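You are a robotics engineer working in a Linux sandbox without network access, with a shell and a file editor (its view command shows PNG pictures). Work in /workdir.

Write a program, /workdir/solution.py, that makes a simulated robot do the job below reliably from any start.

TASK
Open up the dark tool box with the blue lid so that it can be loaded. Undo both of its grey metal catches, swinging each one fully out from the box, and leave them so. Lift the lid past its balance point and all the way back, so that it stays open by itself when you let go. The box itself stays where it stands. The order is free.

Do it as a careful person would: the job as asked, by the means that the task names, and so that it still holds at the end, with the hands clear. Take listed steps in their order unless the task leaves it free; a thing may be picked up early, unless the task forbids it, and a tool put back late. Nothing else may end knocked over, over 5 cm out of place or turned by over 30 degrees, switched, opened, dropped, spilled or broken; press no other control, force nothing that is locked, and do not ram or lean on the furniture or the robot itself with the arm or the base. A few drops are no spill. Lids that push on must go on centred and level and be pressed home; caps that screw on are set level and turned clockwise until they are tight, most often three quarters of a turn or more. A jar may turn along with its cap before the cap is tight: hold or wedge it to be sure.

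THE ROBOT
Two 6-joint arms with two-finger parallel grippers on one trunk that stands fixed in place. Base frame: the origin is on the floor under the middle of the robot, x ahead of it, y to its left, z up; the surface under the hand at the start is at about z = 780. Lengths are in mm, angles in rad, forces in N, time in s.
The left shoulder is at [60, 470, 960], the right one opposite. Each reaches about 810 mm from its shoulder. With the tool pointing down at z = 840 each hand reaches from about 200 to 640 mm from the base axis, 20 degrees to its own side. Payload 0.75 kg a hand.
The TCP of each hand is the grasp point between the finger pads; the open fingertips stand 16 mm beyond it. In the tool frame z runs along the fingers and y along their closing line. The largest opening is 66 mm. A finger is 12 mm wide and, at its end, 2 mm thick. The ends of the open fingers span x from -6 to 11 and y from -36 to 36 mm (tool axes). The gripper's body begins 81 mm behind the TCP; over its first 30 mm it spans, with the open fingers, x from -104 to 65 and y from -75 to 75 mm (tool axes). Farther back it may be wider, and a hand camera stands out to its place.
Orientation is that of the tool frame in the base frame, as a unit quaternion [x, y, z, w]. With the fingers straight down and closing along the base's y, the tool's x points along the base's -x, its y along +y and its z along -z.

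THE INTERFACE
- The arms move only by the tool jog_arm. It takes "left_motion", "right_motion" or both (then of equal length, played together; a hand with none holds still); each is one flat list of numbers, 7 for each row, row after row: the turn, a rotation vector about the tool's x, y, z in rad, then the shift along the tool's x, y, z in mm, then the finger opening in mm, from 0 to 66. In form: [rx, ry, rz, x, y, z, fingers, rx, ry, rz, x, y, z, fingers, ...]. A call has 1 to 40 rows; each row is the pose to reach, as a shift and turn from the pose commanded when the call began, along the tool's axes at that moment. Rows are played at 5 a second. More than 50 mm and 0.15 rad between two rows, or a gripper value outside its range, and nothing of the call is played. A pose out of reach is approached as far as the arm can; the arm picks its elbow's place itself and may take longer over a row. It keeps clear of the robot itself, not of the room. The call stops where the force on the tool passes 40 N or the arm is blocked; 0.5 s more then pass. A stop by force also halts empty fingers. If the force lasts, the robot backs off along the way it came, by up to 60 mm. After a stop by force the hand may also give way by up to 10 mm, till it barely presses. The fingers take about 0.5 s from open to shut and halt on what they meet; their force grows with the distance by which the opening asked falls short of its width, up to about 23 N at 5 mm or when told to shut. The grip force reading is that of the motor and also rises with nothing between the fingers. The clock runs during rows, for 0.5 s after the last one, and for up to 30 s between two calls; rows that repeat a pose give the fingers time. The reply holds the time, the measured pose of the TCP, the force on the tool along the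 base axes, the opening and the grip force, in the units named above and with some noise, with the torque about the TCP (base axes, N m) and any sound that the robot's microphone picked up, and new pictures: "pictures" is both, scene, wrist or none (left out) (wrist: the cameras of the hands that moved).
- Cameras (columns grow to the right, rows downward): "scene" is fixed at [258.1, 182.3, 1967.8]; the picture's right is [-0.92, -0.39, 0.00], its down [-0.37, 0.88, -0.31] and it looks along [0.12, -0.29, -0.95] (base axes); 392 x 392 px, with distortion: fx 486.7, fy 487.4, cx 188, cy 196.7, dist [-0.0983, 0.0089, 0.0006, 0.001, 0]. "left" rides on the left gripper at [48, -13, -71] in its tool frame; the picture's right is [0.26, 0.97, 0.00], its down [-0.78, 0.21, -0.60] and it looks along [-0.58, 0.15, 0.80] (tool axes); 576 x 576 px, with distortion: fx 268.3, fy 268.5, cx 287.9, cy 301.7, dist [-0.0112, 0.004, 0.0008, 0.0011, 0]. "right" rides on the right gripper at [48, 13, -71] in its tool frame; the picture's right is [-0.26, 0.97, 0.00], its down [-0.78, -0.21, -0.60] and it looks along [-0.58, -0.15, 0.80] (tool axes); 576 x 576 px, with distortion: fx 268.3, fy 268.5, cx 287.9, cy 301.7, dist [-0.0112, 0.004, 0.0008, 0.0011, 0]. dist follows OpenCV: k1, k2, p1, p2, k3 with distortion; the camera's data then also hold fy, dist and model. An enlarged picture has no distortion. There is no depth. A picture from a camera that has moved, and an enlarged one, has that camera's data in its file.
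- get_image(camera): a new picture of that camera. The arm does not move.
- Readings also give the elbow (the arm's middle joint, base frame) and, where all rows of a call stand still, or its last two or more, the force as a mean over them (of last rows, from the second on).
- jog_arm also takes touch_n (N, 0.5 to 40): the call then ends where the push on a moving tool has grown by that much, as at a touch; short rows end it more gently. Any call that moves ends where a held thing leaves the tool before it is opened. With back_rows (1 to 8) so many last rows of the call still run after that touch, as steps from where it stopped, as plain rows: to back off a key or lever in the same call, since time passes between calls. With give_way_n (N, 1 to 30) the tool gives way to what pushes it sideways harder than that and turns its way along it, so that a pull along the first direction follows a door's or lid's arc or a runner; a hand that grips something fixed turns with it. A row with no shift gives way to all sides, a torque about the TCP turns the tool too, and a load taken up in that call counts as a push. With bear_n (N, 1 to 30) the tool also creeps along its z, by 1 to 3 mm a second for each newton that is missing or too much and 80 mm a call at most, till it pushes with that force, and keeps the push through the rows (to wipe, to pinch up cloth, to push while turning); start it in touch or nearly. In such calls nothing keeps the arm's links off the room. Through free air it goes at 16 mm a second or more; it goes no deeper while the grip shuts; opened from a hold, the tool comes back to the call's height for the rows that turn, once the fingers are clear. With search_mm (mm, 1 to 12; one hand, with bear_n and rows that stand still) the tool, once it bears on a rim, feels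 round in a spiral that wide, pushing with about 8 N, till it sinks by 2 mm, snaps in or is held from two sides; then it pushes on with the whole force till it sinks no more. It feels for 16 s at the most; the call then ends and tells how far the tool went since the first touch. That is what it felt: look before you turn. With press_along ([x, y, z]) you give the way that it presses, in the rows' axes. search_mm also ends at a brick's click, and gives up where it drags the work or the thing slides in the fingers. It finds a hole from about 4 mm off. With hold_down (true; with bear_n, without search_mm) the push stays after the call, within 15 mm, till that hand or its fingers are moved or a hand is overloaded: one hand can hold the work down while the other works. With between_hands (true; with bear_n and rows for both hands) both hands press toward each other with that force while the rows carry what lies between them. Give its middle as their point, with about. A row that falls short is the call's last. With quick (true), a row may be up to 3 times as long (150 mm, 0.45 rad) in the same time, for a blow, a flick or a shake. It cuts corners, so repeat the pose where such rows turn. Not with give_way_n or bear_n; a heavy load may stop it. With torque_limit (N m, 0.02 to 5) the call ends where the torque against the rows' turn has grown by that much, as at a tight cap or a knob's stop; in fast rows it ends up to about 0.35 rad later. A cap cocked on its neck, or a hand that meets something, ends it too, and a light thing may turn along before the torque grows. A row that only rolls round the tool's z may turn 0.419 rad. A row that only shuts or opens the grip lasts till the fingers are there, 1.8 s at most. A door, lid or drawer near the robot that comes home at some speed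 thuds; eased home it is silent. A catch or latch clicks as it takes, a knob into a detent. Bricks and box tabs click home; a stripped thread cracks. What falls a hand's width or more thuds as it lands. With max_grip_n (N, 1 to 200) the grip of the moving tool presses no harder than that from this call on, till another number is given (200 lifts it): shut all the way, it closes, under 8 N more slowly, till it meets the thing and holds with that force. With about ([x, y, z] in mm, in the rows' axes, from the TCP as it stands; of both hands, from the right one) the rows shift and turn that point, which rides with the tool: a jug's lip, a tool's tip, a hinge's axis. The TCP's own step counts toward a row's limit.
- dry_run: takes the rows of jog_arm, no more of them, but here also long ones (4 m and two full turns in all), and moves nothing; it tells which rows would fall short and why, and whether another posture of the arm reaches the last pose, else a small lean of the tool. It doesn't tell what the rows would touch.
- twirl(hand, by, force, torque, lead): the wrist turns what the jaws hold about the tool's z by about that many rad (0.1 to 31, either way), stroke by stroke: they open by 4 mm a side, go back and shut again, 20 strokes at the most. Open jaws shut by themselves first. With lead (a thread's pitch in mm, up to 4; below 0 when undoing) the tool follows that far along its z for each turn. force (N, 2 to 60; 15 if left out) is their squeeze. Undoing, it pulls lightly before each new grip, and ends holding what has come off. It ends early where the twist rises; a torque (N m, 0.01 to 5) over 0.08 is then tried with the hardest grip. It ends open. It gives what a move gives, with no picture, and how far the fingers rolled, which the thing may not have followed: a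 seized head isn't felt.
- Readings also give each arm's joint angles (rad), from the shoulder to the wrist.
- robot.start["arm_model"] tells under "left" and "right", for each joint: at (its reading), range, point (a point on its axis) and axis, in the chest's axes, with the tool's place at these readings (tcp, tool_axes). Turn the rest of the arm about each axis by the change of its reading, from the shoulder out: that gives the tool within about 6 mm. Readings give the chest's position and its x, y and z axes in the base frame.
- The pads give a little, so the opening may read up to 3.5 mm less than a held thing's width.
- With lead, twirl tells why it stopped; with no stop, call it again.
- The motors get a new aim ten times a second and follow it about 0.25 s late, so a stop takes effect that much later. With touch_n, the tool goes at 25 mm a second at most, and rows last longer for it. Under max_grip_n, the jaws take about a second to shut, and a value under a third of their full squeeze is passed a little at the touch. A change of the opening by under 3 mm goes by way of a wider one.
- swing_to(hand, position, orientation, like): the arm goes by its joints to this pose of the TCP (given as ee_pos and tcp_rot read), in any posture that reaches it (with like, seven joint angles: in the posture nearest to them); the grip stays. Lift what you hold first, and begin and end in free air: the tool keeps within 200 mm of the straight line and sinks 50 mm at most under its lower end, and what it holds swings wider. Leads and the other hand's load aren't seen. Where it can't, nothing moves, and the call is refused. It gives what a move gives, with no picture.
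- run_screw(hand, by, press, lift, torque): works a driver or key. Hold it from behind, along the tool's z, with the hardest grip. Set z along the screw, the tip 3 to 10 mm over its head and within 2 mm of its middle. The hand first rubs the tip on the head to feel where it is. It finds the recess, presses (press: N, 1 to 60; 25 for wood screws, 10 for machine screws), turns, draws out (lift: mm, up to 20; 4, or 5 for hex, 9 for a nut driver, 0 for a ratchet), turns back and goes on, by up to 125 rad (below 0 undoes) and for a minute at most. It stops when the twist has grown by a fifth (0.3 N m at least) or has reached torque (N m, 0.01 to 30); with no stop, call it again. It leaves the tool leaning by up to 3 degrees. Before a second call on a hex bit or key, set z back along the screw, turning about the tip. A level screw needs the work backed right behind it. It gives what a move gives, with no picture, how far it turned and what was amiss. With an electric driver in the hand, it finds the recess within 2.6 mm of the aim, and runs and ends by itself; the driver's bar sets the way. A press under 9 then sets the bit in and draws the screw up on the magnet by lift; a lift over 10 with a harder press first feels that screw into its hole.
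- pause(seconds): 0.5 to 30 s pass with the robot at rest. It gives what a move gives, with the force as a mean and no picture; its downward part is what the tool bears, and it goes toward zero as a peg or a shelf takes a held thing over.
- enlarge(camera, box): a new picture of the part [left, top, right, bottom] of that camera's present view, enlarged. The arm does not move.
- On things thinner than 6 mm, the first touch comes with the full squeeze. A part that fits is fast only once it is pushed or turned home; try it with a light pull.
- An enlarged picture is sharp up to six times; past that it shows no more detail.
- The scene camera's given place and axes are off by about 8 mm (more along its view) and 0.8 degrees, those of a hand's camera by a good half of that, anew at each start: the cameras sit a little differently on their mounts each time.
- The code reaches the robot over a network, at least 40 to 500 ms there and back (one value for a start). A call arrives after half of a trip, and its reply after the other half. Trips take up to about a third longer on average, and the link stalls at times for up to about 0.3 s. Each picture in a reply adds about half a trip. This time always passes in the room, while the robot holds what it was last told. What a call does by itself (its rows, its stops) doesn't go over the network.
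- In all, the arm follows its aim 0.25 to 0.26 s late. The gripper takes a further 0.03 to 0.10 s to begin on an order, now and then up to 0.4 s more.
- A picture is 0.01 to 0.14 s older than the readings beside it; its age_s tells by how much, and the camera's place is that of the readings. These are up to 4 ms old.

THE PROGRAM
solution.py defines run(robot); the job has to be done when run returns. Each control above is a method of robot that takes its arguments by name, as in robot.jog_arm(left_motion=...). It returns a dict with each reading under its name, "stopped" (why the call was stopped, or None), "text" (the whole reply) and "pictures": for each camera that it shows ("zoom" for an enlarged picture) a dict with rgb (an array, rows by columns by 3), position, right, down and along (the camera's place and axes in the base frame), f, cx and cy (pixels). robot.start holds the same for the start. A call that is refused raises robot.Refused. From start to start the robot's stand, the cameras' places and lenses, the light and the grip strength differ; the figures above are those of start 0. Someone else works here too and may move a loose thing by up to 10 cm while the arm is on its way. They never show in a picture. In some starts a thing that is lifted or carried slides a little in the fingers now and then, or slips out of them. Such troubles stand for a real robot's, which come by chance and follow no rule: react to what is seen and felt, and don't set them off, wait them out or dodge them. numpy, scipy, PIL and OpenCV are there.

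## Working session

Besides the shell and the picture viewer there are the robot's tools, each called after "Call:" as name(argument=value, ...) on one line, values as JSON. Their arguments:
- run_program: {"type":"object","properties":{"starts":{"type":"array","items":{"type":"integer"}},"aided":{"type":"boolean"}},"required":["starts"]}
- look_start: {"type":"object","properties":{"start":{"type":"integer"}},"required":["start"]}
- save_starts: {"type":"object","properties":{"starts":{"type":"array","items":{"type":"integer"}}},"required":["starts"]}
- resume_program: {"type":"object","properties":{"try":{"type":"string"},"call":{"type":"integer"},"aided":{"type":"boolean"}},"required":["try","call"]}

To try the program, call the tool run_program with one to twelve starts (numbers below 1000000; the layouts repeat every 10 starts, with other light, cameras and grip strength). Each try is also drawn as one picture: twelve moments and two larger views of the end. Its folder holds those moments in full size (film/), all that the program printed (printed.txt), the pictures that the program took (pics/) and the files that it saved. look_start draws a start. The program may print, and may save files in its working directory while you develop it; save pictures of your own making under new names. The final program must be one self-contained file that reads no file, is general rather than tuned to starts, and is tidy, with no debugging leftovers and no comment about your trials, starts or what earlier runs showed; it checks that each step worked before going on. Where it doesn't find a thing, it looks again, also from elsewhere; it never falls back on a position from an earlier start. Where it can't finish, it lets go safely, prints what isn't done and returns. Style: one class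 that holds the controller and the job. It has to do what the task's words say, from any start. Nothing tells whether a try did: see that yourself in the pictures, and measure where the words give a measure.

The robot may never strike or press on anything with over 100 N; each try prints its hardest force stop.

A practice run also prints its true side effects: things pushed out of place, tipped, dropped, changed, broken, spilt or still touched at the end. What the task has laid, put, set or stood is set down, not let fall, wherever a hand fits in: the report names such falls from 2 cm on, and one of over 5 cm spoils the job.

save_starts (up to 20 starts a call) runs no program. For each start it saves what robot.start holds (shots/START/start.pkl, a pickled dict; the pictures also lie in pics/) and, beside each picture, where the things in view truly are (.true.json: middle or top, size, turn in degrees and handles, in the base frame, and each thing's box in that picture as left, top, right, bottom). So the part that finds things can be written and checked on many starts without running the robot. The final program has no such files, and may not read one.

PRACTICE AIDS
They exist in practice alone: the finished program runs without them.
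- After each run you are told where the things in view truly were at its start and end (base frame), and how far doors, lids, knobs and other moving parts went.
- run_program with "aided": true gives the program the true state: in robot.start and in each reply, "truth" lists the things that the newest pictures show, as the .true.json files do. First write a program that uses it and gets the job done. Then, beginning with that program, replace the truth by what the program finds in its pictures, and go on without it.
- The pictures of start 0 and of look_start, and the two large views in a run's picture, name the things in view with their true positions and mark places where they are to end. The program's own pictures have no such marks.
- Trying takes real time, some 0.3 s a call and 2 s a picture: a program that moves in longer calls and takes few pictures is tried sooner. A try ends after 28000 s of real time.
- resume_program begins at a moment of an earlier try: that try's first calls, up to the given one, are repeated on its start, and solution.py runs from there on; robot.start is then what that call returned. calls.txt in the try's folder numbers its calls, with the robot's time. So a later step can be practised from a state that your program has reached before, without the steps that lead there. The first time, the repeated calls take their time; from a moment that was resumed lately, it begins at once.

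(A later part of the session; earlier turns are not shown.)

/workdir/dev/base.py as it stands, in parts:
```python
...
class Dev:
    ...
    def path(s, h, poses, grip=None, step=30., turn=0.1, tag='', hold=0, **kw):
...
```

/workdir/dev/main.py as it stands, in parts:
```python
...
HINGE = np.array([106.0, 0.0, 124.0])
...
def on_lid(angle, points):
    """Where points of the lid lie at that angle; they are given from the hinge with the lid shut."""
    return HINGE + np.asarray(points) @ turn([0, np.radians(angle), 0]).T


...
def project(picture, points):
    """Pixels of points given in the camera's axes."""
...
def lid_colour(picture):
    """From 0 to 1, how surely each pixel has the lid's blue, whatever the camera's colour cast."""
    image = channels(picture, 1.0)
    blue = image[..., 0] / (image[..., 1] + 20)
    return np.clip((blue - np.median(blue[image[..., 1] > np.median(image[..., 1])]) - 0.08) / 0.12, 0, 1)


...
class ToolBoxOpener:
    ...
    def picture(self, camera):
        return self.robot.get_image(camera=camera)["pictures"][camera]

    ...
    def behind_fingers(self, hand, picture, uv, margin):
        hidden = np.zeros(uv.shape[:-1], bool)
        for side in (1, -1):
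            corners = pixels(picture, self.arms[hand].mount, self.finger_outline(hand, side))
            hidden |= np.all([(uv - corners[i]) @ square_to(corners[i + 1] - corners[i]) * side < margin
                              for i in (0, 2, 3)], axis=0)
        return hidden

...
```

```bash
cd /workdir/dev && cat build.sh && cat devx.py && cat notes.py && cat show.py && ls ../runs . ..
```

```text
#!/bin/bash
# build.sh dev [extra.py] | final
cd /workdir/dev
if [ "$1" = final ]; then grep -v '#DEV$' main.py > ../solution.py; else cat main.py devx.py $2 > ../solution.py; fi

import pickle, time
np.set_printoptions(precision=1, suppress=True, linewidth=200)
class Spy:
    def __init__(s, robot):
        s.r = robot; s.start = robot.start; s.Refused = robot.Refused; s.log = [('start', {}, robot.start)]; s.truth = {}
        s.grab(robot.start)
    def grab(s, rep):
        for o in rep.get('truth', []):
            if 'tool box ' in o['name']: s.truth[o['name']] = o
    def __getattr__(s, name):
        def call(**kw):
            rep = getattr(s.r, name)(**kw); s.log.append((name, kw, rep)); s.grab(rep); return rep
        return call
class Dev(ToolBoxOpener):
    verbose = True
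    def __init__(s, robot):
        s.views = []; s.snaps = []; s.moves = []; s.notes = []
        super().__init__(Spy(robot))
    def note(s, *a):
        s.notes.append((len(s.robot.log)-1, a))
        if s.verbose: print(len(s.robot.log)-1, *a)
    def keep_view(s, hand, picture, pose):
        s.views.append((len(s.robot.log)-1, hand, pose, s.arms[hand].mount, s.edges_in_view(hand, picture, pose).__dict__))
    def move(s, hand, *poses, **kw):
        q0 = s.joints(hand); trim = s.arms[hand].trim.copy()
        ok = super().move(hand, *poses, **kw)
        d = difference(poses[-1], s.hand_pose(hand))
        st = s.state.copy(); s.state[:] = 0; qc = s.inverse(hand, s.arms[hand].command, s.joints(hand))[0]; s.state[:] = st
        s.moves.append(dict(n=len(s.robot.log)-1, hand=hand, q0=q0, q=s.joints(hand), aim=s.last_aim, qc=qc, heading=s.arms[hand].heading.copy(), trim=trim, free=not kw.get('touching', False), load=kw.get('load', 0), ok=ok, d=d, pose=s.hand_pose(hand), box=s.state[:4].copy()))
        s.note('move', hand, poses[-1][:3, 3], 'err', d[:3], np.degrees(d[3:]), 'F', s.reading[hand+'_ft_force'], 'w', s.reading[hand+'_grip_width'], s.reading['stopped'] or '', s.extra())
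        return ok
    def extra(s):
        return ' | '.join(l for l in s.reading['text'].split('\n') if l and not l.startswith(('time_s', 'left_', 'right_', 'chest', 'left joints', 'right joints')))[:200]
    def tr(s, cam='scene'):
        s.picture(cam); t = s.robot.truth
        if t: s.note('TRUTH', [t[k]['now'] for k in sorted(t)], t['tool box lid']['pivot'], np.round(t['tool box lid']['axis'], 3)[0], 'est', s.box_pose()[:3] @ np.r_[HINGE, 1])
    def picture(s, cam):
        p = super().picture(cam); t = s.robot.truth
        if t: s.note('TRUTH', [t[k]['now'] for k in sorted(t)], t['tool box lid']['pivot'], np.round(t['tool box lid']['axis'], 3)[0], 'est', s.box_pose()[:3] @ np.r_[HINGE, 1], round(-s.state[3], 3))
        s.snaps.append((len(s.robot.log)-1, cam, s.hand_pose(cam) if cam != 'scene' else None, s.arms[cam].mount if cam != 'scene' else None, s.reading.get(cam+'_grip_width')))
        return p
    def save(s):
        pickle.dump(dict(log=s.robot.log, views=s.views, snaps=s.snaps, moves=s.moves, notes=s.notes), open('log.pkl', 'wb'))

def run(robot):
    d = Dev(robot); d.verbose = False
    try: d.run()
    finally: d.save()
import sys, pickle, numpy as np, glob
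np.set_printoptions(precision=1, suppress=True, linewidth=220)
kinds = sys.argv[2].split(',') if len(sys.argv) > 2 else None
for f in sorted(glob.glob(f'/workdir/runs/{sys.argv[1]}*/log.pkl')):
    print('==', f.split('/')[-2])
    for n, a in pickle.load(open(f, 'rb'))['notes']:
        if not kinds or a[0] in kinds: print(n, *a)
import sys, pickle, numpy as np, cv2
# show.py run cols size [call numbers... | from:to]
run, cols, sz = sys.argv[1], int(sys.argv[2]), int(sys.argv[3])
L = pickle.load(open(f'/workdir/runs/{run}/log.pkl', 'rb')); V = {v[0]: v for v in L['views']}
sel = []
for a in sys.argv[4:]:
    sel += list(range(*map(int, a.split(':')))) if ':' in a else [int(a)]
ims = []
for i, (name, kw, rep) in enumerate(L['log']):
    if (sel and i not in sel) or (not sel and i == 0): continue
    for c, p in (rep.get('pictures') or {}).items():
        k = sz/p['rgb'].shape[1]
        im = cv2.resize((255*(p['rgb']/255)**.7).astype(np.uint8), (sz, sz), interpolation=cv2.INTER_CUBIC if k > 1 else cv2.INTER_AREA)
        if i in V and c == V[i][1]:
            for u, a in zip(V[i][4]['uv'], V[i][4]['across']): cv2.line(im, tuple(((u+.5)*k).astype(int)), tuple(((u+.5)*k+4*a).astype(int)), (255, 0, 0), 1)
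        if c != 'scene' and p['down'][2] > 0: im = np.ascontiguousarray(im[::-1, ::-1])
        cv2.putText(im, f'{i} {c}', (5, 18), 0, .6, (255, 255, 0), 2); ims.append(im)
while len(ims) % cols: ims.append(0*ims[0])
cv2.imwrite('/workdir/m.png', np.vstack([np.hstack(ims[i:i+cols]) for i in range(0, len(ims), cols)])[..., ::-1])
.:
a1.py
a2.py
a3.py
a4.py
b1.py
b2.py
base.py
boxfit.pkl
build.sh
core.py
crop.py
devx.py
e1.py
e2.py
e3.py
e4.py
e5.py
e6.py
e6h.py
e7.py
e8.py
f1.py
f2.py
fingers.pkl
kin.py
main.py
mock.py
mont.py
notes.py
plot.py
s1.py
show.py
trk.py
v1.py
vis.py

..:
dev
m.png
m2.png
m_left.png
m_right.png
m_scene.png
pics
runs
shots
solution.py
start0

../runs:
002_start0
003_start0
004_start0
004_start1
004_start2
004_start3
005_start1
005_start3
006_start1
007_start1
008_start1
009_start1
010_start0
010_start2
```

```bash
cd /workdir && dev/build.sh dev && python3 -c "import solution" && echo ok
```

```text
ok
```

Call:
run_program(starts=[0,1,2], aided=true)

```text
start 0: the program ran to its end; ended at 328 s after 188 calls; force stops 0; side effects: tool box was pushed out of place; picture: runs/011_start0/film.png
truly, at the start (base frame, mm): left tool box catch middle [416.0, 12.0, 901.0], turned to 0.0 degrees (shut 0.0, open 90.0); right tool box catch middle [416.0, -212.0, 901.0], turned to 0.0 degrees (shut 0.0, open 90.0); tool box lid middle [528.0, -100.0, 947.0], turned to -0.0 degrees (shut 0.0, open 105.0); socket switch middle [274.0, 695.0, 834.0], turned to 10.0 degrees (shut -10.0, open 10.0); fine grinding disc middle [498.0, 470.0, 789.0], turned 120.0 degrees; grinder plug middle [275.0, 780.0, 842.0], turned 90.0 degrees; small bolt middle [481.0, 299.0, 784.0], turned 170.0 degrees
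truly, at the end (base frame, mm): left tool box catch middle [367.0, 55.0, 879.0], turned to 90.0 degrees (shut 0.0, open 90.0); right tool box catch middle [255.0, -138.0, 879.0], turned to 90.0 degrees (shut 0.0, open 90.0); tool box lid middle [421.0, -105.0, 947.0], turned to -0.0 degrees (shut 0.0, open 105.0); small bolt middle [481.0, 299.0, 784.0], turned 170.0 degrees; small bolt middle [514.0, 327.0, 784.0], turned 110.0 degrees; tool box middle [423.0, -106.0, 841.0], turned -120.0 degrees
truly, parts that move: left tool box catch turns from 0 (shut) to 90 (open) degrees: 0 at the start, 0 to 90 on the way, 90 at the end; right tool box catch turns from 0 (shut) to 90 (open) degrees: 0 at the start, 0 to 90 on the way, 90 at the end; tool box lid turns from 0 (shut) to 105 (open) degrees: -0 at the start, -0 to 60.6 on the way, -0 at the end; socket switch turns from -10 (shut) to 10 (open) degrees: 10 at the start, 10 to 10 on the way, 10 at the end
Not done: the lid is not all the way back

start 1: the program ran to its end; ended at 4 s after 4 calls; force stops 0; side effects: none; picture: runs/011_start1/film.png
truly, at the start (base frame, mm): left tool box catch middle [466.0, 12.0, 901.0], turned to 0.0 degrees (shut 0.0, open 90.0); right tool box catch middle [466.0, -212.0, 901.0], turned to 0.0 degrees (shut 0.0, open 90.0); tool box lid middle [578.0, -100.0, 947.0], turned to -0.0 degrees (shut 0.0, open 105.0); socket switch middle [324.0, 695.0, 834.0], turned to 10.0 degrees (shut -10.0, open 10.0); grinder plug middle [325.0, 780.0, 842.0], turned 90.0 degrees; fine grinding disc middle [548.0, 470.0, 789.0], turned 120.0 degrees
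truly, at the end (base frame, mm): left tool box catch middle [466.0, 12.0, 901.0], turned to 0.0 degrees (shut 0.0, open 90.0); right tool box catch middle [466.0, -212.0, 901.0], turned to 0.0 degrees (shut 0.0, open 90.0); tool box lid middle [578.0, -100.0, 947.0], turned to -0.0 degrees (shut 0.0, open 105.0); socket switch middle [324.0, 695.0, 834.0], turned to 10.0 degrees (shut -10.0, open 10.0); grinder plug middle [325.0, 780.0, 842.0], turned 90.0 degrees; fine grinding disc middle [548.0, 470.0, 789.0], turned 120.0 degrees
truly, parts that move: left tool box catch turns from 0 (shut) to 90 (open) degrees: 0 at the start, 0 to 0 on the way, 0 at the end; right tool box catch turns from 0 (shut) to 90 (open) degrees: 0 at the start, 0 to 0 on the way, 0 at the end; tool box lid turns from 0 (shut) to 105 (open) degrees: -0 at the start, -0 to -0 on the way, -0 at the end; socket switch turns from -10 (shut) to 10 (open) degrees: 10 at the start, 10 to 10 on the way, 10 at the end
Stopped: the right hand cannot reach far enough
Not done: the left catch is not fully out; the right catch is not fully out; the lid is not all the way back

start 2: the program ran to its end; ended at 241 s after 144 calls; force stops 0; side effects: tool box was pushed out of place; picture: runs/011_start2/film.png
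truly, at the start (base frame, mm): left tool box catch middle [466.0, 62.0, 901.0], turned to 0.0 degrees (shut 0.0, open 90.0); right tool box catch middle [466.0, -162.0, 901.0], turned to 0.0 degrees (shut 0.0, open 90.0); tool box lid middle [578.0, -50.0, 947.0], turned to -0.0 degrees (shut 0.0, open 105.0); socket switch middle [324.0, 745.0, 834.0], turned to 10.0 degrees (shut -10.0, open 10.0); vice jaw middle [248.0, -760.0, 850.0], slid to -0.0 (shut 0.0, open 80.0)
truly, at the end (base frame, mm): left tool box catch middle [424.0, 97.0, 879.0], turned to 90.0 degrees (shut 0.0, open 90.0); right tool box catch middle [338.0, -110.0, 879.0], turned to 90.0 degrees (shut 0.0, open 90.0); tool box lid middle [499.0, -55.0, 947.0], turned to -0.0 degrees (shut 0.0, open 105.0); small bolt middle [531.0, 349.0, 784.0], turned 170.0 degrees; tool box middle [501.0, -56.0, 841.0], turned -112.0 degrees; small bolt middle [564.0, 377.0, 784.0], turned 110.0 degrees
truly, parts that move: left tool box catch turns from 0 (shut) to 90 (open) degrees: 0 at the start, 0 to 90 on the way, 90 at the end; right tool box catch turns from 0 (shut) to 90 (open) degrees: 0 at the start, 0 to 90 on the way, 90 at the end; tool box lid turns from 0 (shut) to 105 (open) degrees: -0 at the start, -0 to 61 on the way, -0 at the end; socket switch turns from -10 (shut) to 10 (open) degrees: 10 at the start, 10 to 10 on the way, 10 at the end; vice jaw slides from 0 (shut) to 80 (open) mm: -0 at the start, -0 to -0 on the way, -0 at the end
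Stopped: the right camera does not find the box
Not done: the lid is not all the way back
```

```bash
cd /workdir && python3 dev/notes.py 011_start0 | cut -c1-200 | head -150
```

```text
== 011_start0
1 mount left [ 6.7 -2.9 -8.3] [-0.4 -0.2  0. ] 1.0
2 mount right [-4.6  0.9  2.7] [-0.  0.  0.] 0.76
3 move right [ 330. -330. 1160.] err [ 0.3 -1.8 -0.3] [-0.2  0.2  0.2] F [6.9, 6.7, 9.0] w 65.9  
4 TRUTH [0.0, 0.0, -0.0] [636.0, -100.0, 904.0] 0.0 est [106.   0. 124.] -0.0
4 mount right [-4.4  1.   2.9] [ 0.  -0.1  0.1] 1.0
5 move right [ 267.8 -231.4 1218.2] err [ 0.7  1.6 -2.4] [-0.5  0.3  0. ] F [-8.0, -9.8, -15.6] w 65.9  
6 TRUTH [0.0, 0.0, -0.0] [636.0, -100.0, 904.0] 0.0 est [106.   0. 124.] -0.0
6 scene 0.83 536.0 -98.0 -1.5
7 move left [-235.  180.  260.] err [ 0.2  0.4 -2.9] [0.4 0.1 0.1] F [-5.9, 14.4, -5.8] w 65.9  
8 TRUTH [0.0, 0.0, -0.0] [636.0, -100.0, 904.0] 0.0 est [ 642.  -100.8  904. ] 0.026
8 look left [11.5 16.3 -3. ] [-2.6  3.5  3.4] 179 [96 68] 4.6
9 move left [-235.  180.  260.] err [-0.   0.  -0.7] [-0.   0.3  0.1] F [-3.9, 16.9, -7.8] w 65.9  
10 move left [-190.  240.  200.] err [-0.9  0.3 -0.1] [ 0.3  0.2 -0. ] F [8.3, -13.7, 1.2] w 65.9  
11 TRUTH [0.0, 0.0, -0.0] [636.0, -100.0, 904.0] 0.0 est [ 625.9 -115.2  903.8] 0.023
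11 look left [ 0.  -1.2 -1.9] [ 0.1  0.7 -0.4] 135 [82 88] 1.5
12 move left [-235.  180.  260.] err [ 0.   0.2 -0.8] [ 0.2 -0.1 -0. ] F [-4.2, 14.5, -6.6] w 65.9  
13 move right [-235. -180.  260.] err [-0.2  0.6  0.3] [0.1 0.  0. ] F [6.5, 8.2, 5.0] w 65.9  
14 TRUTH [0.0, 0.0, -0.0] [636.0, -100.0, 904.0] 0.0 est [ 626.6 -109.3  904. ] 0.007
14 look right [ -5.4 -10.6  -1.8] [-2.7  0.1  0. ] 142 [94 97] 2.4
15 move right [-190. -240.  200.] err [-1.4  0.  -0.3] [-0.1  0.3 -0.3] F [-0.8, 1.4, 6.4] w 65.9  
16 TRUTH [0.0, 0.0, -0.0] [636.0, -100.0, 904.0] 0.0 est [ 630.8 -104.5  903.4] -0.0
16 look right [-0.3 -0.9 -1.8] [-0.2  0.4  0. ] 139 [81 76] 1.5
17 move right [-235. -180.  260.] err [-0.5 -0.9 -1. ] [-0.4  0.1 -0.2] F [-4.0, -8.1, -6.7] w 65.9  
18 move right [-220. -112.  190.] err [-0.3  0.3 -0.5] [-0.2  0.4  0.3] F [-4.7, -9.8, -0.6] w 65.9  
19 TRUTH [0.0, 0.0, -0.0] [636.0, -100.0, 904.0] 0.0 est [ 631.2 -103.5  903.1] 0.001
19 look right [-0.5  0.7  0.6] [ 0.3 -0.1 -0.1] 134 [78 74] 0.5
20 TRUTH [0.0, 0.0, -0.0] [636.0, -100.0, 904.0] 0.0 est [ 631.5 -103.   903.4] 0.001
20 catch right -3 0.74
21 move right [-133.4 -112.   162.8] err [ 0.2  1.2 -3.3] [0.2 0.2 0.2] F [-7.8, -8.0, 1.5] w 65.9  
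22 TRUTH [0.0, 0.0, -0.0] [636.0, -100.0, 904.0] 0.0 est [ 631.5 -103.   903.4] 0.001
22 look right [-0.9  0.5  0.5] [ 0.2 -0.1  0.2] 94 [69 65] 0.9
23 move right [-122.  -112.   153.1] err [-0.2  1.4 -0.4] [0.4 0.2 0.4] F [-7.2, -7.1, 1.7] w 65.9  
24 grip right 0 40.0 11.3
25 move right [-161. -112.  101.] err [-1.   0.3  4.2] [ 0.3 -0.3  0.1] F [-1.9, -0.1, 9.8] w 40.0  
26 grip right 66.0 65.9 0.1
27 move right [-185.9 -111.8  112.2] err [-0.1 -2.6 -1.4] [-0.6  0.1 -0.7] F [4.8, 8.6, -10.2] w 65.9  
28 move right [-220. -112.  190.] err [-0.6 -0.2  1.5] [ 0.1 -0.1  0.2] F [-0.1, 1.9, -8.5] w 65.9  
29 TRUTH [0.0, 90.0, -0.0] [635.0, -101.0, 904.0] 0.0 est [ 631.3 -103.   903.2] 0.002
29 look right [ 0.3 -0.2 -0.9] [-0.1  0.1  0. ] 82 [65 80] 0.2
30 TRUTH [0.0, 90.0, -0.0] [635.0, -101.0, 904.0] 0.0 est [ 630.9 -103.3  903.2] 0.003
30 catch right 95 0.86
31 move right [-235. -180.  260.] err [-0.   0.7  1.8] [ 0.2 -0.1 -0.1] F [0.4, 3.0, -8.4] w 65.9  
32 move left [-220.  112.  190.] err [-0.3  0.8 -1.7] [0.  0.  0.1] F [-4.1, 18.9, -3.7] w 65.9  
33 TRUTH [0.0, 90.0, -0.0] [635.0, -101.0, 904.0] 0.0 est [ 630.9 -103.3  903.2] 0.003
33 look left [ 0.1 -0.6  0.8] [-0.2 -0.1  0.1] 130 [87 77] 0.2
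34 TRUTH [0.0, 90.0, -0.0] [635.0, -101.0, 904.0] 0.0 est [ 630.5 -102.9  903.3] 0.003
34 catch left -3 0.72
35 move left [-133.4  112.   162.8] err [-0.3  0.4 -1.3] [ 0.1  0.3 -0. ] F [-7.3, 19.3, -0.6] w 65.9  
36 TRUTH [0.0, 90.0, -0.0] [635.0, -101.0, 904.0] 0.0 est [ 630.5 -102.9  903.3] 0.003
36 look left [0.7 0.6 0.2] [0. 0. 0.] 96 [75 74] 0.5
37 move left [-122.   112.   153.1] err [ 0.3 -1.3  0.1] [-0.2 -0.1 -0.2] F [-8.3, 15.6, 2.0] w 65.9  
38 grip left 0 40.0 11.7
39 move left [-161.  112.  101.] err [0.4 1.  3.1] [ 0.1 -0.2  0. ] F [1.5, -2.2, 7.7] w 40.0  
40 grip left 66.0 65.9 0.1
41 move left [-185.9  113.7  104.5] err [-0.4  2.1 -4.6] [ 0.3  0.4 -0. ] F [5.3, -16.7, -9.0] w 65.9  
42 move left [-220.  112.  190.] err [-2.1 -0.8 -2.1] [0.4 0.2 0.1] F [-1.3, 3.0, -9.0] w 65.9  
43 TRUTH [90.0, 90.0, -0.0] [634.0, -100.0, 904.0] 0.0 est [ 630.6 -103.2  903.4] 0.003
43 look left [0.7 0.4 0.2] [-0.  -0.   0.1] 76 [80 90] 0.1
44 TRUTH [90.0, 90.0, -0.0] [634.0, -100.0, 904.0] 0.0 est [ 630.2 -103.5  903.4] 0.003
44 catch left 94 0.81
45 move left [-235.  180.  260.] err [ 1.1 -0.6  1.5] [-0.2 -0.   0.2] F [5.8, -17.1, 2.6] w 65.9  
46 move left [-190.   50.  170.] err [-1.5 -0.4  0.5] [ 0.2  0.2 -0.3] F [-5.4, 18.7, -1.0] w 65.9  
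47 TRUTH [90.0, 90.0, -0.0] [634.0, -100.0, 904.0] 0.0 est [ 630.2 -103.5  903.4] 0.003
47 look left [ 0.5 -0.5 -0. ] [-0.1 -0.1 -0.1] 112 [88 86] 0.8
48 grip left 0 0.0 0.1
49 move left [-132.3   24.2  118.2] err [ 0.2  0.9 -0.7] [-0.1  0.1 -0.3] F [-5.7, 19.2, 6.2] w 0.0  
50 move left [-119.2   19.9  115.8] err [-0.7 -1.  -1.4] [ 0.   0.1 -0.2] F [-10.3, 21.7, 6.5] w 0.0  
51 move left [-104.6   19.9  202.6] err [-1.7 -1.4  3.2] [-0.4  0.4 -0.2] F [-2.8, 3.0, -11.4] w 0.0  
52 TRUTH [90.0, 90.0, 22.2] [634.0, -100.0, 904.0] 0.0 est [ 630.  -103.3  903.5] 0.003
52 lid right 22.0 8461 9235
53 move right [-145.8 -197.5  180.9] err [-0.2 -0.9 -0.6] [0.  0.3 0. ] F [-5.9, -6.5, 5.9] w 45.9  
54 move right [ -76.5 -197.5  171.1] err [-1.   1.  -0.6] [-0.1  0.3  0.1] F [-8.2, -4.9, 3.9] w 45.9  
55 move right [ -62.7 -197.5  216.4] err [-0.2 -1.4 -1.1] [-0.5  0.2 -0.3] F [-1.0, 0.1, -12.5] w 45.9  
56 TRUTH [90.0, 90.0, 30.7] [634.0, -100.0, 904.0] 0.0 est [ 630.  -103.3  903.5] 0.003
56 lid right 39.0 63935 66572
57 move left [-169.9   40.2  226.6] err [ 0.4 -0.3 -1.6] [0.1 0.3 0.2] F [6.0, -20.1, -4.7] w 0.0  
58 grip left 66.0 65.9 0.0
59 move left [-235.  180.  260.] err [-0.2 -0.   3.6] [-0.1 -0.5 -0.1] F [-1.0, -0.6, -9.6] w 65.9  
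60 move right [  10.5 -197.5  293. ] err [-0.7 -1.1 -0.6] [-0.3  0.3  0.2] F [-10.5, -6.3, 1.4] w 46.2  
61 TRUTH [90.0, 90.0, 60.5] [634.0, -100.0, 904.0] 0.0 est [ 630.  -103.3  903.5] 0.003
61 lid left 100.0 19272 19893
62 grip left 66.0 65.9 0.0
63 move left [-235.  180.  260.] err [ 1.6  0.6 -2.9] [0.2 0.2 0. ] F [0.2, -4.0, 8.6] w 65.9  
64 move right [ -58.7 -198.8  280.6] err [ 2.6 -2.8 -8.8] [-1.   1.1 -0.4] F [15.1, 7.4, -10.7] w 45.9  
65 grip right 66.0 65.9 0.0
66 move right [-235. -180.  260.] err [ 1.2 -1.4  0.9] [-0.   0.1 -0.4] F [-6.5, -5.4, -6.6] w 65.9  heard: thud
67 TRUTH [90.0, 90.0, -0.0] [599.0, -125.0, 904.0] 0.17 est [ 630.  -103.3  903.5] 0.003
67 lid left 0.0 9431 17443
68 move right [-235. -180.  260.] err [ 0.3 -1.6 -1.8] [-0.7 -0.1  0.3] F [1.1, 1.9, 7.1] w 65.9  
69 TRUTH [90.0, 90.0, -0.0] [599.0, -125.0, 904.0] 0.17 est [ 630.  -103.3  903.5] 0.003
69 look right [2.6 6.  2. ] [ 0.4 -0.3 -0.6] 92 [ 7 46] 2.5
70 move right [-235. -180.  260.] err [-1.3  0.8 -0.8] [-0.   0.1 -0.2] F [-1.4, -6.2, -6.9] w 65.9  
71 TRUTH [90.0, 90.0, -0.0] [599.0, -125.0, 904.0] 0.17 est [ 630.  -103.3  903.5] 0.003
71 look right [ 65.1 -22.3   0.3] [-0.  -0.1  9.5] 113 [68 88] 6.2
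72 move right [-235. -180.  260.] err [ 1.3 -1.4  0.5] [ 0.  -0.3  0.3] F [-0.6, -8.0, -7.4] w 65.9  
73 TRUTH [90.0, 90.0, -0.0] [599.0, -125.0, 904.0] 0.17 est [ 593.  -136.9  903.4] 0.167
73 look right [ 0.1 -0.6 -0.2] [-0.1  0.1 -0.1] 89 [91 32] 0.3
74 move right [-235. -180.  260.] err [-0.6  0.   0.2] [ 0.2  0.3 -0.2] F [-0.2, -7.6, -6.3] w 65.9  
75 TRUTH [90.0, 90.0, -0.0] [599.0, -125.0, 904.0] 0.17 est [ 593.  -136.9  903.4] 0.167
75 look right [-0.3  5.2 -0.2] [-0.   0.  -2.5] 87 [60 38] 0.4
76 move left [-283.6  550.2  378.4] err [0.1 0.1 0.7] [ 0.1 -0.3 -0.1] F [-10.3, -1.1, -13.9] w 65.9  
77 move right [-198.9 -147.4  438.8] err [-1.8  1.  -1.9] [-0.3 -0.  -0.1] F [-8.2, -8.9, -15.7] w 65.9  
78 TRUTH [90.0, 90.0, -0.0] [599.0, -125.0, 904.0] 0.17 est [ 593.  -136.9  903.4] 0.167
78 scene 0.85 500.0 -106.0 -10.5
79 move left [-235.  180.  260.] err [0.3 1.4 1.1] [-0.   0.1 -0.1] F [-5.3, 13.1, -4.6] w 65.9  
80 TRUTH [90.0, 90.0, -0.0] [599.0, -125.0, 904.0] 0.17 est [ 604.2 -125.3  904. ] 0.183
80 look left [10.7  9.5  0.7] [-0.1  0.1 -0.8] 114 [95 79] 0.6
81 move right [-235. -180.  260.] err [-1.8 -0.5  5.4] [0.4 0.1 0.2] F [4.1, 8.9, 4.9] w 65.9  
82 TRUTH [90.0, 90.0, -0.0] [599.0, -125.0, 904.0] 0.17 est [ 595.3 -128.5  903.6] 0.169
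82 look right [ 0.3 -0.3 -0.3] [-0.1 -0.  -0.1] 90 [92 78] 0.1
83 move right [-235. -180.  260.] err [ 1.  -1.1 -1. ] [-0.2  0.1 -0.4] F [-2.1, 0.0, 6.1] w 65.9  
84 TRUTH [90.0, 90.0, -0.0] [599.0, -125.0, 904.0] 0.17 est [ 595.2 -128.4  903.6] 0.169
84 look right [0.4 0.1 0.4] [ 0.  -0.1 -0. ] 88 [90 81] 0.8
85 TRUTH [90.0, 90.0, -0.0] [599.0, -125.0, 904.0] 0.17 est [ 595.  -128.5  903.5] 0.169
85 lid left 0.0 12365 14966
86 TRUTH [90.0, 90.0, -0.0] [599.0, -125.0, 904.0] 0.17 est [ 595.  -128.5  903.5] 0.169
86 lid right 0.0 11457 13194
87 move right [-220. -112.  190.] err [-1.1  1.9  0.3] [0.5 0.  0.2] F [-2.8, -10.4, -1.1] w 65.9  
88 TRUTH [90.0, 90.0, -0.0] [599.0, -125.0, 904.0] 0.17 est [ 595.  -128.5  903.5] 0.169
88 look right [0.3 0.2 0.1] [ 0. -0. -0.] 74 [53 89] 0.2
89 TRUTH [90.0, 90.0, -0.0] [599.0, -125.0, 904.0] 0.17 est [ 594.8 -128.6  903.8] 0.169
89 catch right 94 0.88
90 move right [-235. -180.  260.] err [-0.6 -1.1  2.9] [ 0.5 -0.1 -0.4] F [0.3, 2.4, -6.9] w 65.9  
91 move left [-220.  112.  190.] err [-1.  -1.6 -0.9] [0.1 0.2 0.2] F [-3.5, 16.9, -2.4] w 65.9  
92 TRUTH [90.0, 90.0, -0.0] [599.0, -125.0, 904.0] 0.17 est [ 594.8 -128.6  903.8] 0.169
92 look left [ 0.   0.3 -0.8] [ 0.1  0.1 -0. ] 76 [74 90] 0.4
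93 TRUTH [90.0, 90.0, -0.0] [599.0, -125.0, 904.0] 0.17 est [ 594.9 -128.8  903.8] 0.169
93 catch left 94 0.84
94 move left [-235.  180.  260.] err [0.1 1.3 0.3] [-0.2 -0.5  0. ] F [5.3, -14.9, 2.5] w 65.9  
95 move left [-190.   50.  170.] err [-0.2 -0.5 -2.1] [ 0.1  0.2 -0.1] F [-3.6, 16.9, 0.3] w 65.9  
96 TRUTH [90.0, 90.0, -0.0] [599.0, -125.0, 904.0] 0.17 est [ 594.9 -128.8  903.8] 0.169
96 look left [ 0.4 -0.4  0.8] [-0.1 -0.1  0.1] 113 [89 86] 0.6
97 grip left 0 0.0 3.9
98 move left [-132.3   24.2  118.2] err [-0.1  0.   0.2] [-0.1 -0.2 -0.3] F [-4.8, 15.6, 5.9] w 0.0  
99 move left [-119.2   19.9  115.8] err [-0.4 -1.3  0.5] [-0.   0.2  0.2] F [-9.1, 20.1, 6.3] w 0.0  
100 move left [-104.6   19.9  202.6] err [-1.5 -1.3  1.3] [-0.   0.4 -0.2] F [-3.8, 2.9, -11.7] w 0.0  
101 TRUTH [90.0, 90.0, 21.7] [600.0, -126.0, 904.0] 0.17 est [ 595.  -129.   904.1] 0.17
101 lid right 21.0 8208 9035
102 move right [-147.2 -197.5  178.2] err [ 0.2 -0.2 -2.5] [-0.7  0.3  0.1] F [-1.4, -1.3, 5.2] w 46.2  
103 move right [ -78.  -197.5  167.6] err [ 0.6  0.  -0.8] [0.  0.3 0. ] F [-7.5, -6.6, 4.7] w 46.2  
104 move right [ -62.7 -197.5  216.4] err [0.2 0.6 0.7] [-0.2 -0.2  0.1] F [0.4, 1.7, -11.0] w 46.2  
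105 TRUTH [90.0, 90.0, 30.8] [600.0, -126.0, 904.0] 0.17 est [ 595.  -129.   904.1] 0.17
105 lid right 40.0 67582 69687
106 move left [-170.8   39.8  223.4] err [ 1.1 -2.3  0. ] [0.  0.1 0.2] F [6.1, -18.2, -4.9] w 0.0  
107 grip left 66.0 65.6 0.0
108 move left [-235.  180.  260.] err [-0.5 -0.1 -0. ] [ 0.3 -0.3 -0.2] F [-0.8, 0.5, -10.1] w 65.6  
109 move right [  10.5 -197.5  293. ] err [ 0.1 -0.3  0.2] [-0.1  0.3 -0.1] F [-8.9, -6.0, 1.1] w 45.9  
110 TRUTH [90.0, 90.0, 60.4] [600.0, -126.0, 904.0] 0.17 est [ 595.  -129.   904.1] 0.17
110 lid left 100.0 19750 20662
```

View /workdir/runs/011_start0/film.png

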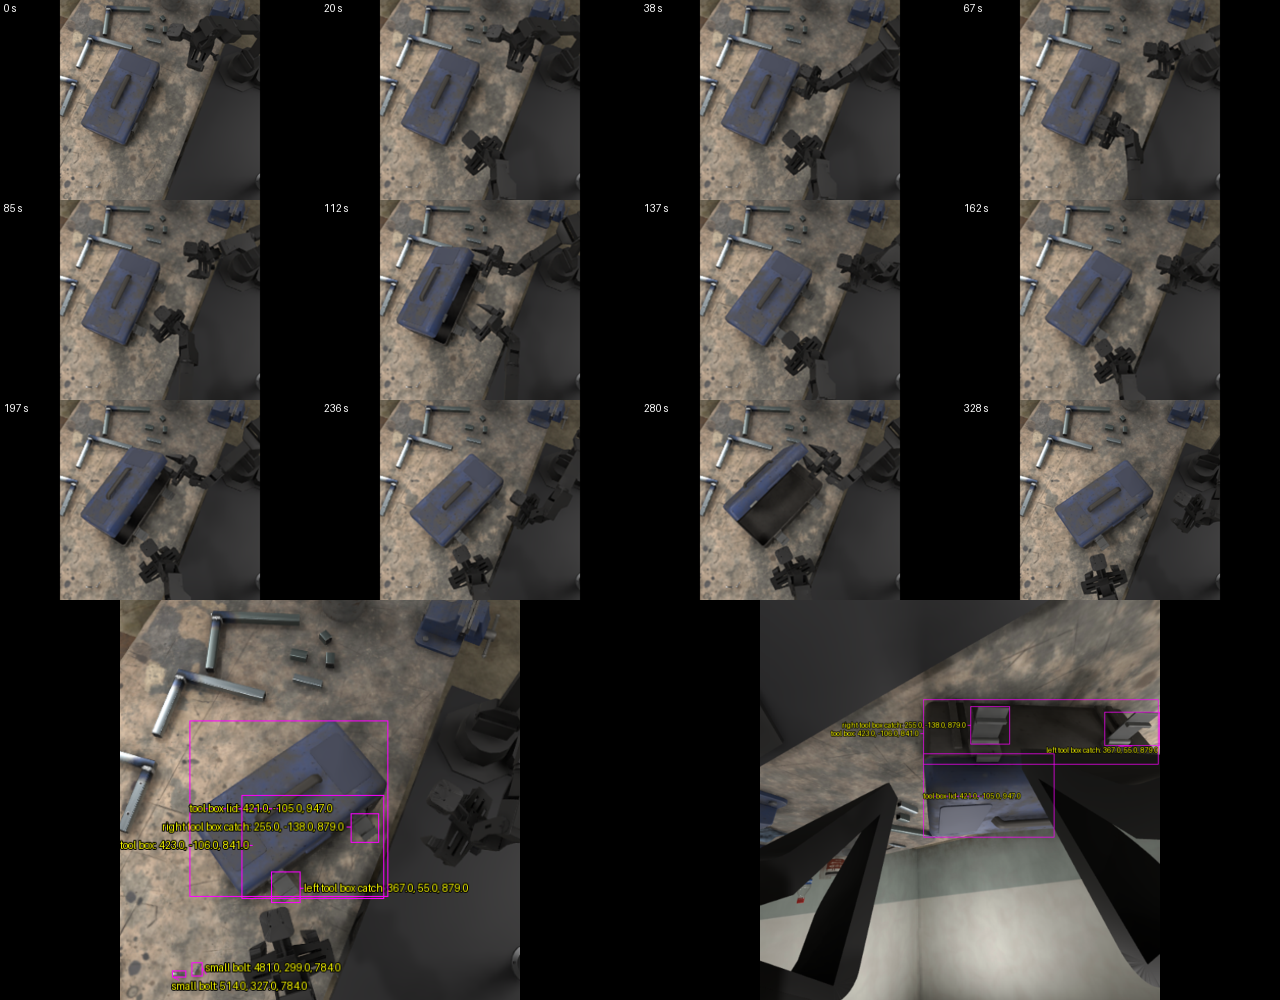

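```bash
cd /workdir && python3 dev/show.py 011_start0 3 500 52 56 61 67 69 73; python3 dev/notes.py 011_start1; python3 dev/notes.py 011_start2 lid,TRUTH,catch,scene,mount | cut -c1-150 | head -60
```

```text
== 011_start1
1 mount left [-4.   4.7  5. ] [-0.2 -0.3 -0.3] 0.97
2 mount right [-0.2 -1.4  6.5] [-0.4 -0.1  0.1] 0.76
3 move right [ 330. -330. 1160.] err [ 0.4 -0.9 -1.3] [-0.3  0.2 -0.2] F [8.9, 8.9, 10.3] w 65.9  
4 TRUTH [0.0, 0.0, -0.0] [686.0, -100.0, 904.0] 0.0 est [106.   0. 124.] -0.0
4 mount right [-0.2 -1.3  6.6] [-0.4 -0.1  0.1] 0.94
== 011_start2
1 mount left [  4.1  -1.8 -10.2] [-0.2  0.1 -0.4] 1.0
2 mount right [-7.9 -4.4  8.9] [-0.   0.1  0.2] 1.0
3 TRUTH [0.0, 0.0, -0.0] [686.0, -50.0, 904.0] 0.0 est [106.   0. 124.] -0.0
3 scene 0.87 568.0 -46.0 -1.5
5 TRUTH [0.0, 0.0, -0.0] [686.0, -50.0, 904.0] 0.0 est [674.  -48.8 904. ] 0.026
8 TRUTH [0.0, 0.0, -0.0] [686.0, -50.0, 904.0] 0.0 est [679.6 -59.9 904.2] 0.021
11 TRUTH [0.0, 0.0, -0.0] [686.0, -50.0, 904.0] 0.0 est [680.  -57.7 904.5] 0.014
14 TRUTH [0.0, 0.0, -0.0] [686.0, -50.0, 904.0] 0.0 est [684.6 -51.5 904.7] 0.006
17 TRUTH [0.0, 0.0, -0.0] [686.0, -50.0, 904.0] 0.0 est [686.8 -48.3 904.4] 0.001
18 TRUTH [0.0, 0.0, -0.0] [686.0, -50.0, 904.0] 0.0 est [686.7 -48.7 904.6] 0.0
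18 catch right -2 0.7
20 TRUTH [0.0, 0.0, -0.0] [686.0, -50.0, 904.0] 0.0 est [686.7 -48.7 904.6] 0.0
29 TRUTH [0.0, 90.0, -0.0] [685.0, -51.0, 904.0] 0.0 est [686.6 -48.7 904.6] 0.001
30 TRUTH [0.0, 90.0, -0.0] [685.0, -51.0, 904.0] 0.0 est [687.1 -49.  904.6] 0.003
30 catch right 96 0.81
33 TRUTH [0.0, 90.0, -0.0] [685.0, -51.0, 904.0] 0.0 est [687.1 -49.  904.6] 0.003
34 TRUTH [0.0, 90.0, -0.0] [685.0, -51.0, 904.0] 0.0 est [686.9 -48.7 904.7] 0.004
34 catch left -3 0.7
36 TRUTH [0.0, 90.0, -0.0] [685.0, -51.0, 904.0] 0.0 est [686.9 -48.7 904.7] 0.004
44 TRUTH [90.0, 90.0, -0.0] [683.0, -50.0, 904.0] 0.0 est [686.3 -48.  904.6] 0.002
45 TRUTH [90.0, 90.0, -0.0] [683.0, -50.0, 904.0] 0.0 est [685.5 -47.9 904.6] 0.002
45 catch left 94 0.84
48 TRUTH [90.0, 90.0, -0.0] [683.0, -50.0, 904.0] 0.0 est [685.5 -47.9 904.6] 0.002
53 TRUTH [90.0, 90.0, 21.6] [684.0, -50.0, 904.0] 0.0 est [685.7 -48.2 904.8] 0.003
53 lid right 21.0 10050 10773
57 TRUTH [90.0, 90.0, 30.9] [684.0, -50.0, 904.0] 0.0 est [685.7 -48.2 904.8] 0.003
57 lid right 38.0 65195 67956
62 TRUTH [90.0, 90.0, 60.8] [684.0, -50.0, 904.0] 0.0 est [685.7 -48.2 904.8] 0.003
62 lid left 102.0 20178 20750
68 TRUTH [90.0, 90.0, -0.0] [644.0, -75.0, 904.0] 0.19 est [685.7 -48.2 904.8] 0.003
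68 lid left 0.0 7858 18079
70 TRUTH [90.0, 90.0, -0.0] [644.0, -75.0, 904.0] 0.19 est [685.7 -48.2 904.8] 0.003
72 TRUTH [90.0, 90.0, -0.0] [644.0, -75.0, 904.0] 0.19 est [685.7 -48.2 904.8] 0.003
74 TRUTH [90.0, 90.0, -0.0] [644.0, -75.0, 904.0] 0.19 est [639.6 -83.2 904.7] 0.17
75 TRUTH [90.0, 90.0, -0.0] [644.0, -75.0, 904.0] 0.19 est [639.7 -83.1 904.7] 0.173
75 lid left 1.0 14602 18168
76 TRUTH [90.0, 90.0, -0.0] [644.0, -75.0, 904.0] 0.19 est [639.7 -83.1 904.7] 0.173
76 lid right 0.0 11482 14683
78 TRUTH [90.0, 90.0, -0.0] [644.0, -75.0, 904.0] 0.19 est [639.7 -83.1 904.7] 0.173
80 TRUTH [90.0, 90.0, -0.0] [644.0, -75.0, 904.0] 0.19 est [639.7 -83.1 904.7] 0.173
83 TRUTH [90.0, 90.0, -0.0] [644.0, -75.0, 904.0] 0.19 est [639.7 -83.1 904.7] 0.173
83 scene 0.87 528.0 -50.0 -12.0
85 TRUTH [90.0, 90.0, -0.0] [644.0, -75.0, 904.0] 0.19 est [631.7 -72.  904. ] 0.209
87 TRUTH [90.0, 90.0, -0.0] [644.0, -75.0, 904.0] 0.19 est [631.7 -72.  904. ] 0.209
89 TRUTH [90.0, 90.0, -0.0] [644.0, -75.0, 904.0] 0.19 est [631.7 -72.  904. ] 0.209
91 TRUTH [90.0, 90.0, -0.0] [644.0, -75.0, 904.0] 0.19 est [644.8 -73.8 904.5] 0.193
91 catch right 94 0.85
94 TRUTH [90.0, 90.0, -0.0] [644.0, -75.0, 904.0] 0.19 est [644.8 -73.8 904.5] 0.193
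95 TRUTH [90.0, 90.0, -0.0] [644.0, -75.0, 904.0] 0.19 est [645.  -74.2 904.3] 0.191
95 catch left 94 0.85
98 TRUTH [90.0, 90.0, -0.0] [644.0, -75.0, 904.0] 0.19 est [645.  -74.2 904.3] 0.191
104 TRUTH [90.0, 90.0, 21.9] [645.0, -75.0, 904.0] 0.19 est [645.3 -74.8 904.5] 0.191
104 lid right 22.0 10270 11097
108 TRUTH [90.0, 90.0, 30.9] [645.0, -75.0, 904.0] 0.19 est [645.3 -74.8 904.5] 0.191
108 lid right 39.0 67744 70356
113 TRUTH [90.0, 90.0, 59.9] [645.0, -75.0, 904.0] 0.19 est [645.3 -74.8 904.5] 0.191
113 lid left 105.0 19740 20513
119 TRUTH [90.0, 90.0, -0.0] [599.0, -96.0, 904.0] 0.38 est [645.3 -74.8 904.5] 0.191
119 lid left 0.0 6885 16956
```

View /workdir/m.png

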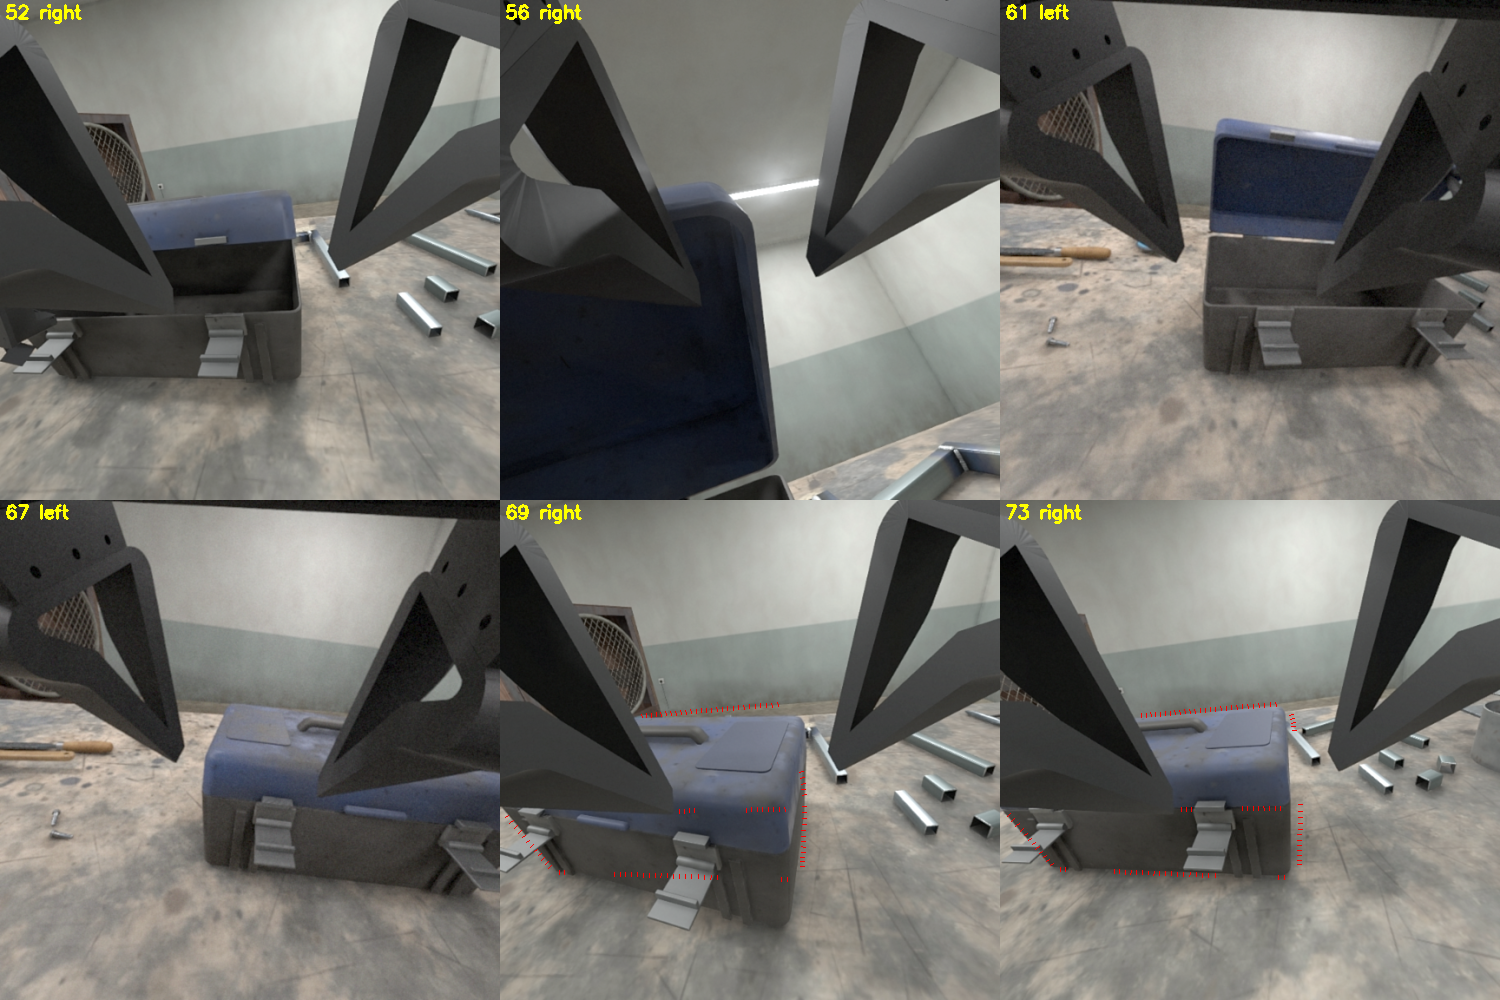

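```bash
cd /workdir/dev && cat > g1.py <<'EOF'
import sys, pickle, numpy as np, cv2, types
sys.path.insert(0, '/workdir/dev')
from main import *
import main
def load(run):
    L = pickle.load(open(f'/workdir/runs/{run}/log.pkl', 'rb'))
    R = types.SimpleNamespace(start=L['log'][0][2], Refused=Exception)
    o = ToolBoxOpener(R); o.note = lambda *a: None; o.keep_view = lambda *a: None
    return L, o
corners = ((104, 192, 0), (96, 200, 0), (103, 190, 40), (98, 190, 50), (86, 184, 55))
shell = np.array([(end * x - HINGE[0], share * y, z) for x, y, z in corners for end in (1, -1) for share in np.linspace(-1, 1, 21)])
def sil(picture, camera, angle):
    points = (on_lid(angle, shell) - camera[:3, 3]) @ camera[:3, :3]
    points = points[points[:, 2] > 0.4 * np.linalg.norm(points, axis=1)]
    mask = np.zeros(picture['rgb'].shape[:2], np.uint8)
    if len(points) > 2: cv2.fillConvexPoly(mask, cv2.convexHull(project(picture, points).round().astype(np.int32)), 1)
    return mask
if __name__ == '__main__':
    L, o = load('011_start0'); ims = []
    for n, angs in ((56, (22, 31, 39)), (61, (60, 100))):
        _, cam, pose, mount, w = [s for s in L['snaps'] if s[0] == n][0]
        p = L['log'][n][2]['pictures'][cam]; o.reading = L['log'][n][2]; o.arms[cam].mount = mount
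        im = (255*(p['rgb']/255)**.6).astype(np.uint8).copy()
        for a, c in zip(angs, ((255,0,0),(0,255,0),(255,255,0))):
            cs, _ = cv2.findContours(sil(p, pose@mount, a), cv2.RETR_EXTERNAL, cv2.CHAIN_APPROX_NONE); cv2.drawContours(im, cs, -1, c, 1)
        v = lid_colour(p); grid = np.dstack(np.meshgrid(np.arange(576), np.arange(576)))
        v = np.dstack([v*255, v*255, v*255]).astype(np.uint8); v[o.behind_fingers(cam, p, grid, 4), 0] = 128
        ims.append(np.hstack([im[::-1, ::-1], v[::-1, ::-1]]))
    cv2.imwrite('/workdir/m.png', np.vstack(ims)[..., ::-1])
EOF
python3 g1.py; python3 - <<'EOF'
import pickle, numpy as np
L = pickle.load(open('/workdir/runs/011_start1/log.pkl','rb'))
s = L['log'][0][2]
print(s['right_joint angles'], s['right_ee_pos'], s['right_tcp_rot'], s['arm_model']['right']['range'])
EOF
```

```text
[0.855, 0.12, 0.0, 0.859, 0.002, 2.171, 0.853] [284.9, -211.4, 1218.1] [0.0, 1.0, -0.003, -0.003] [[-3.05433, 3.05433], [-1.81514, 1.22173], [0.0, 0.0], [0.03491, 3.10669], [-3.05433, 3.05433], [-1.8326, 2.19911], [-3.05433, 3.05433]]Traceback (most recent call last):
  File "/workdir/dev/g1.py", line 27, in <module>
    v = np.dstack([v*255, v*255, v*255]).astype(np.uint8); v[o.behind_fingers(cam, p, grid, 4), 0] = 128
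                                                             ~~~~~~~~~~~~~~~~^^^^^^^^^^^^^^^^^
  File "/workdir/dev/main.py", line 552, in behind_fingers
    corners = pixels(picture, self.arms[hand].mount, self.finger_outline(hand, side))
                                                     ~~~~~~~~~~~~~~~~~~~^^^^^^^^^^^^
  File "/workdir/dev/main.py", line 545, in finger_outline
    half = self.reading[hand + "_grip_width"] / 2
           ~~~~~~~~~~~~^^^^^^^^^^^^^^^^^^^^^^
KeyError: 'right_grip_width'
```

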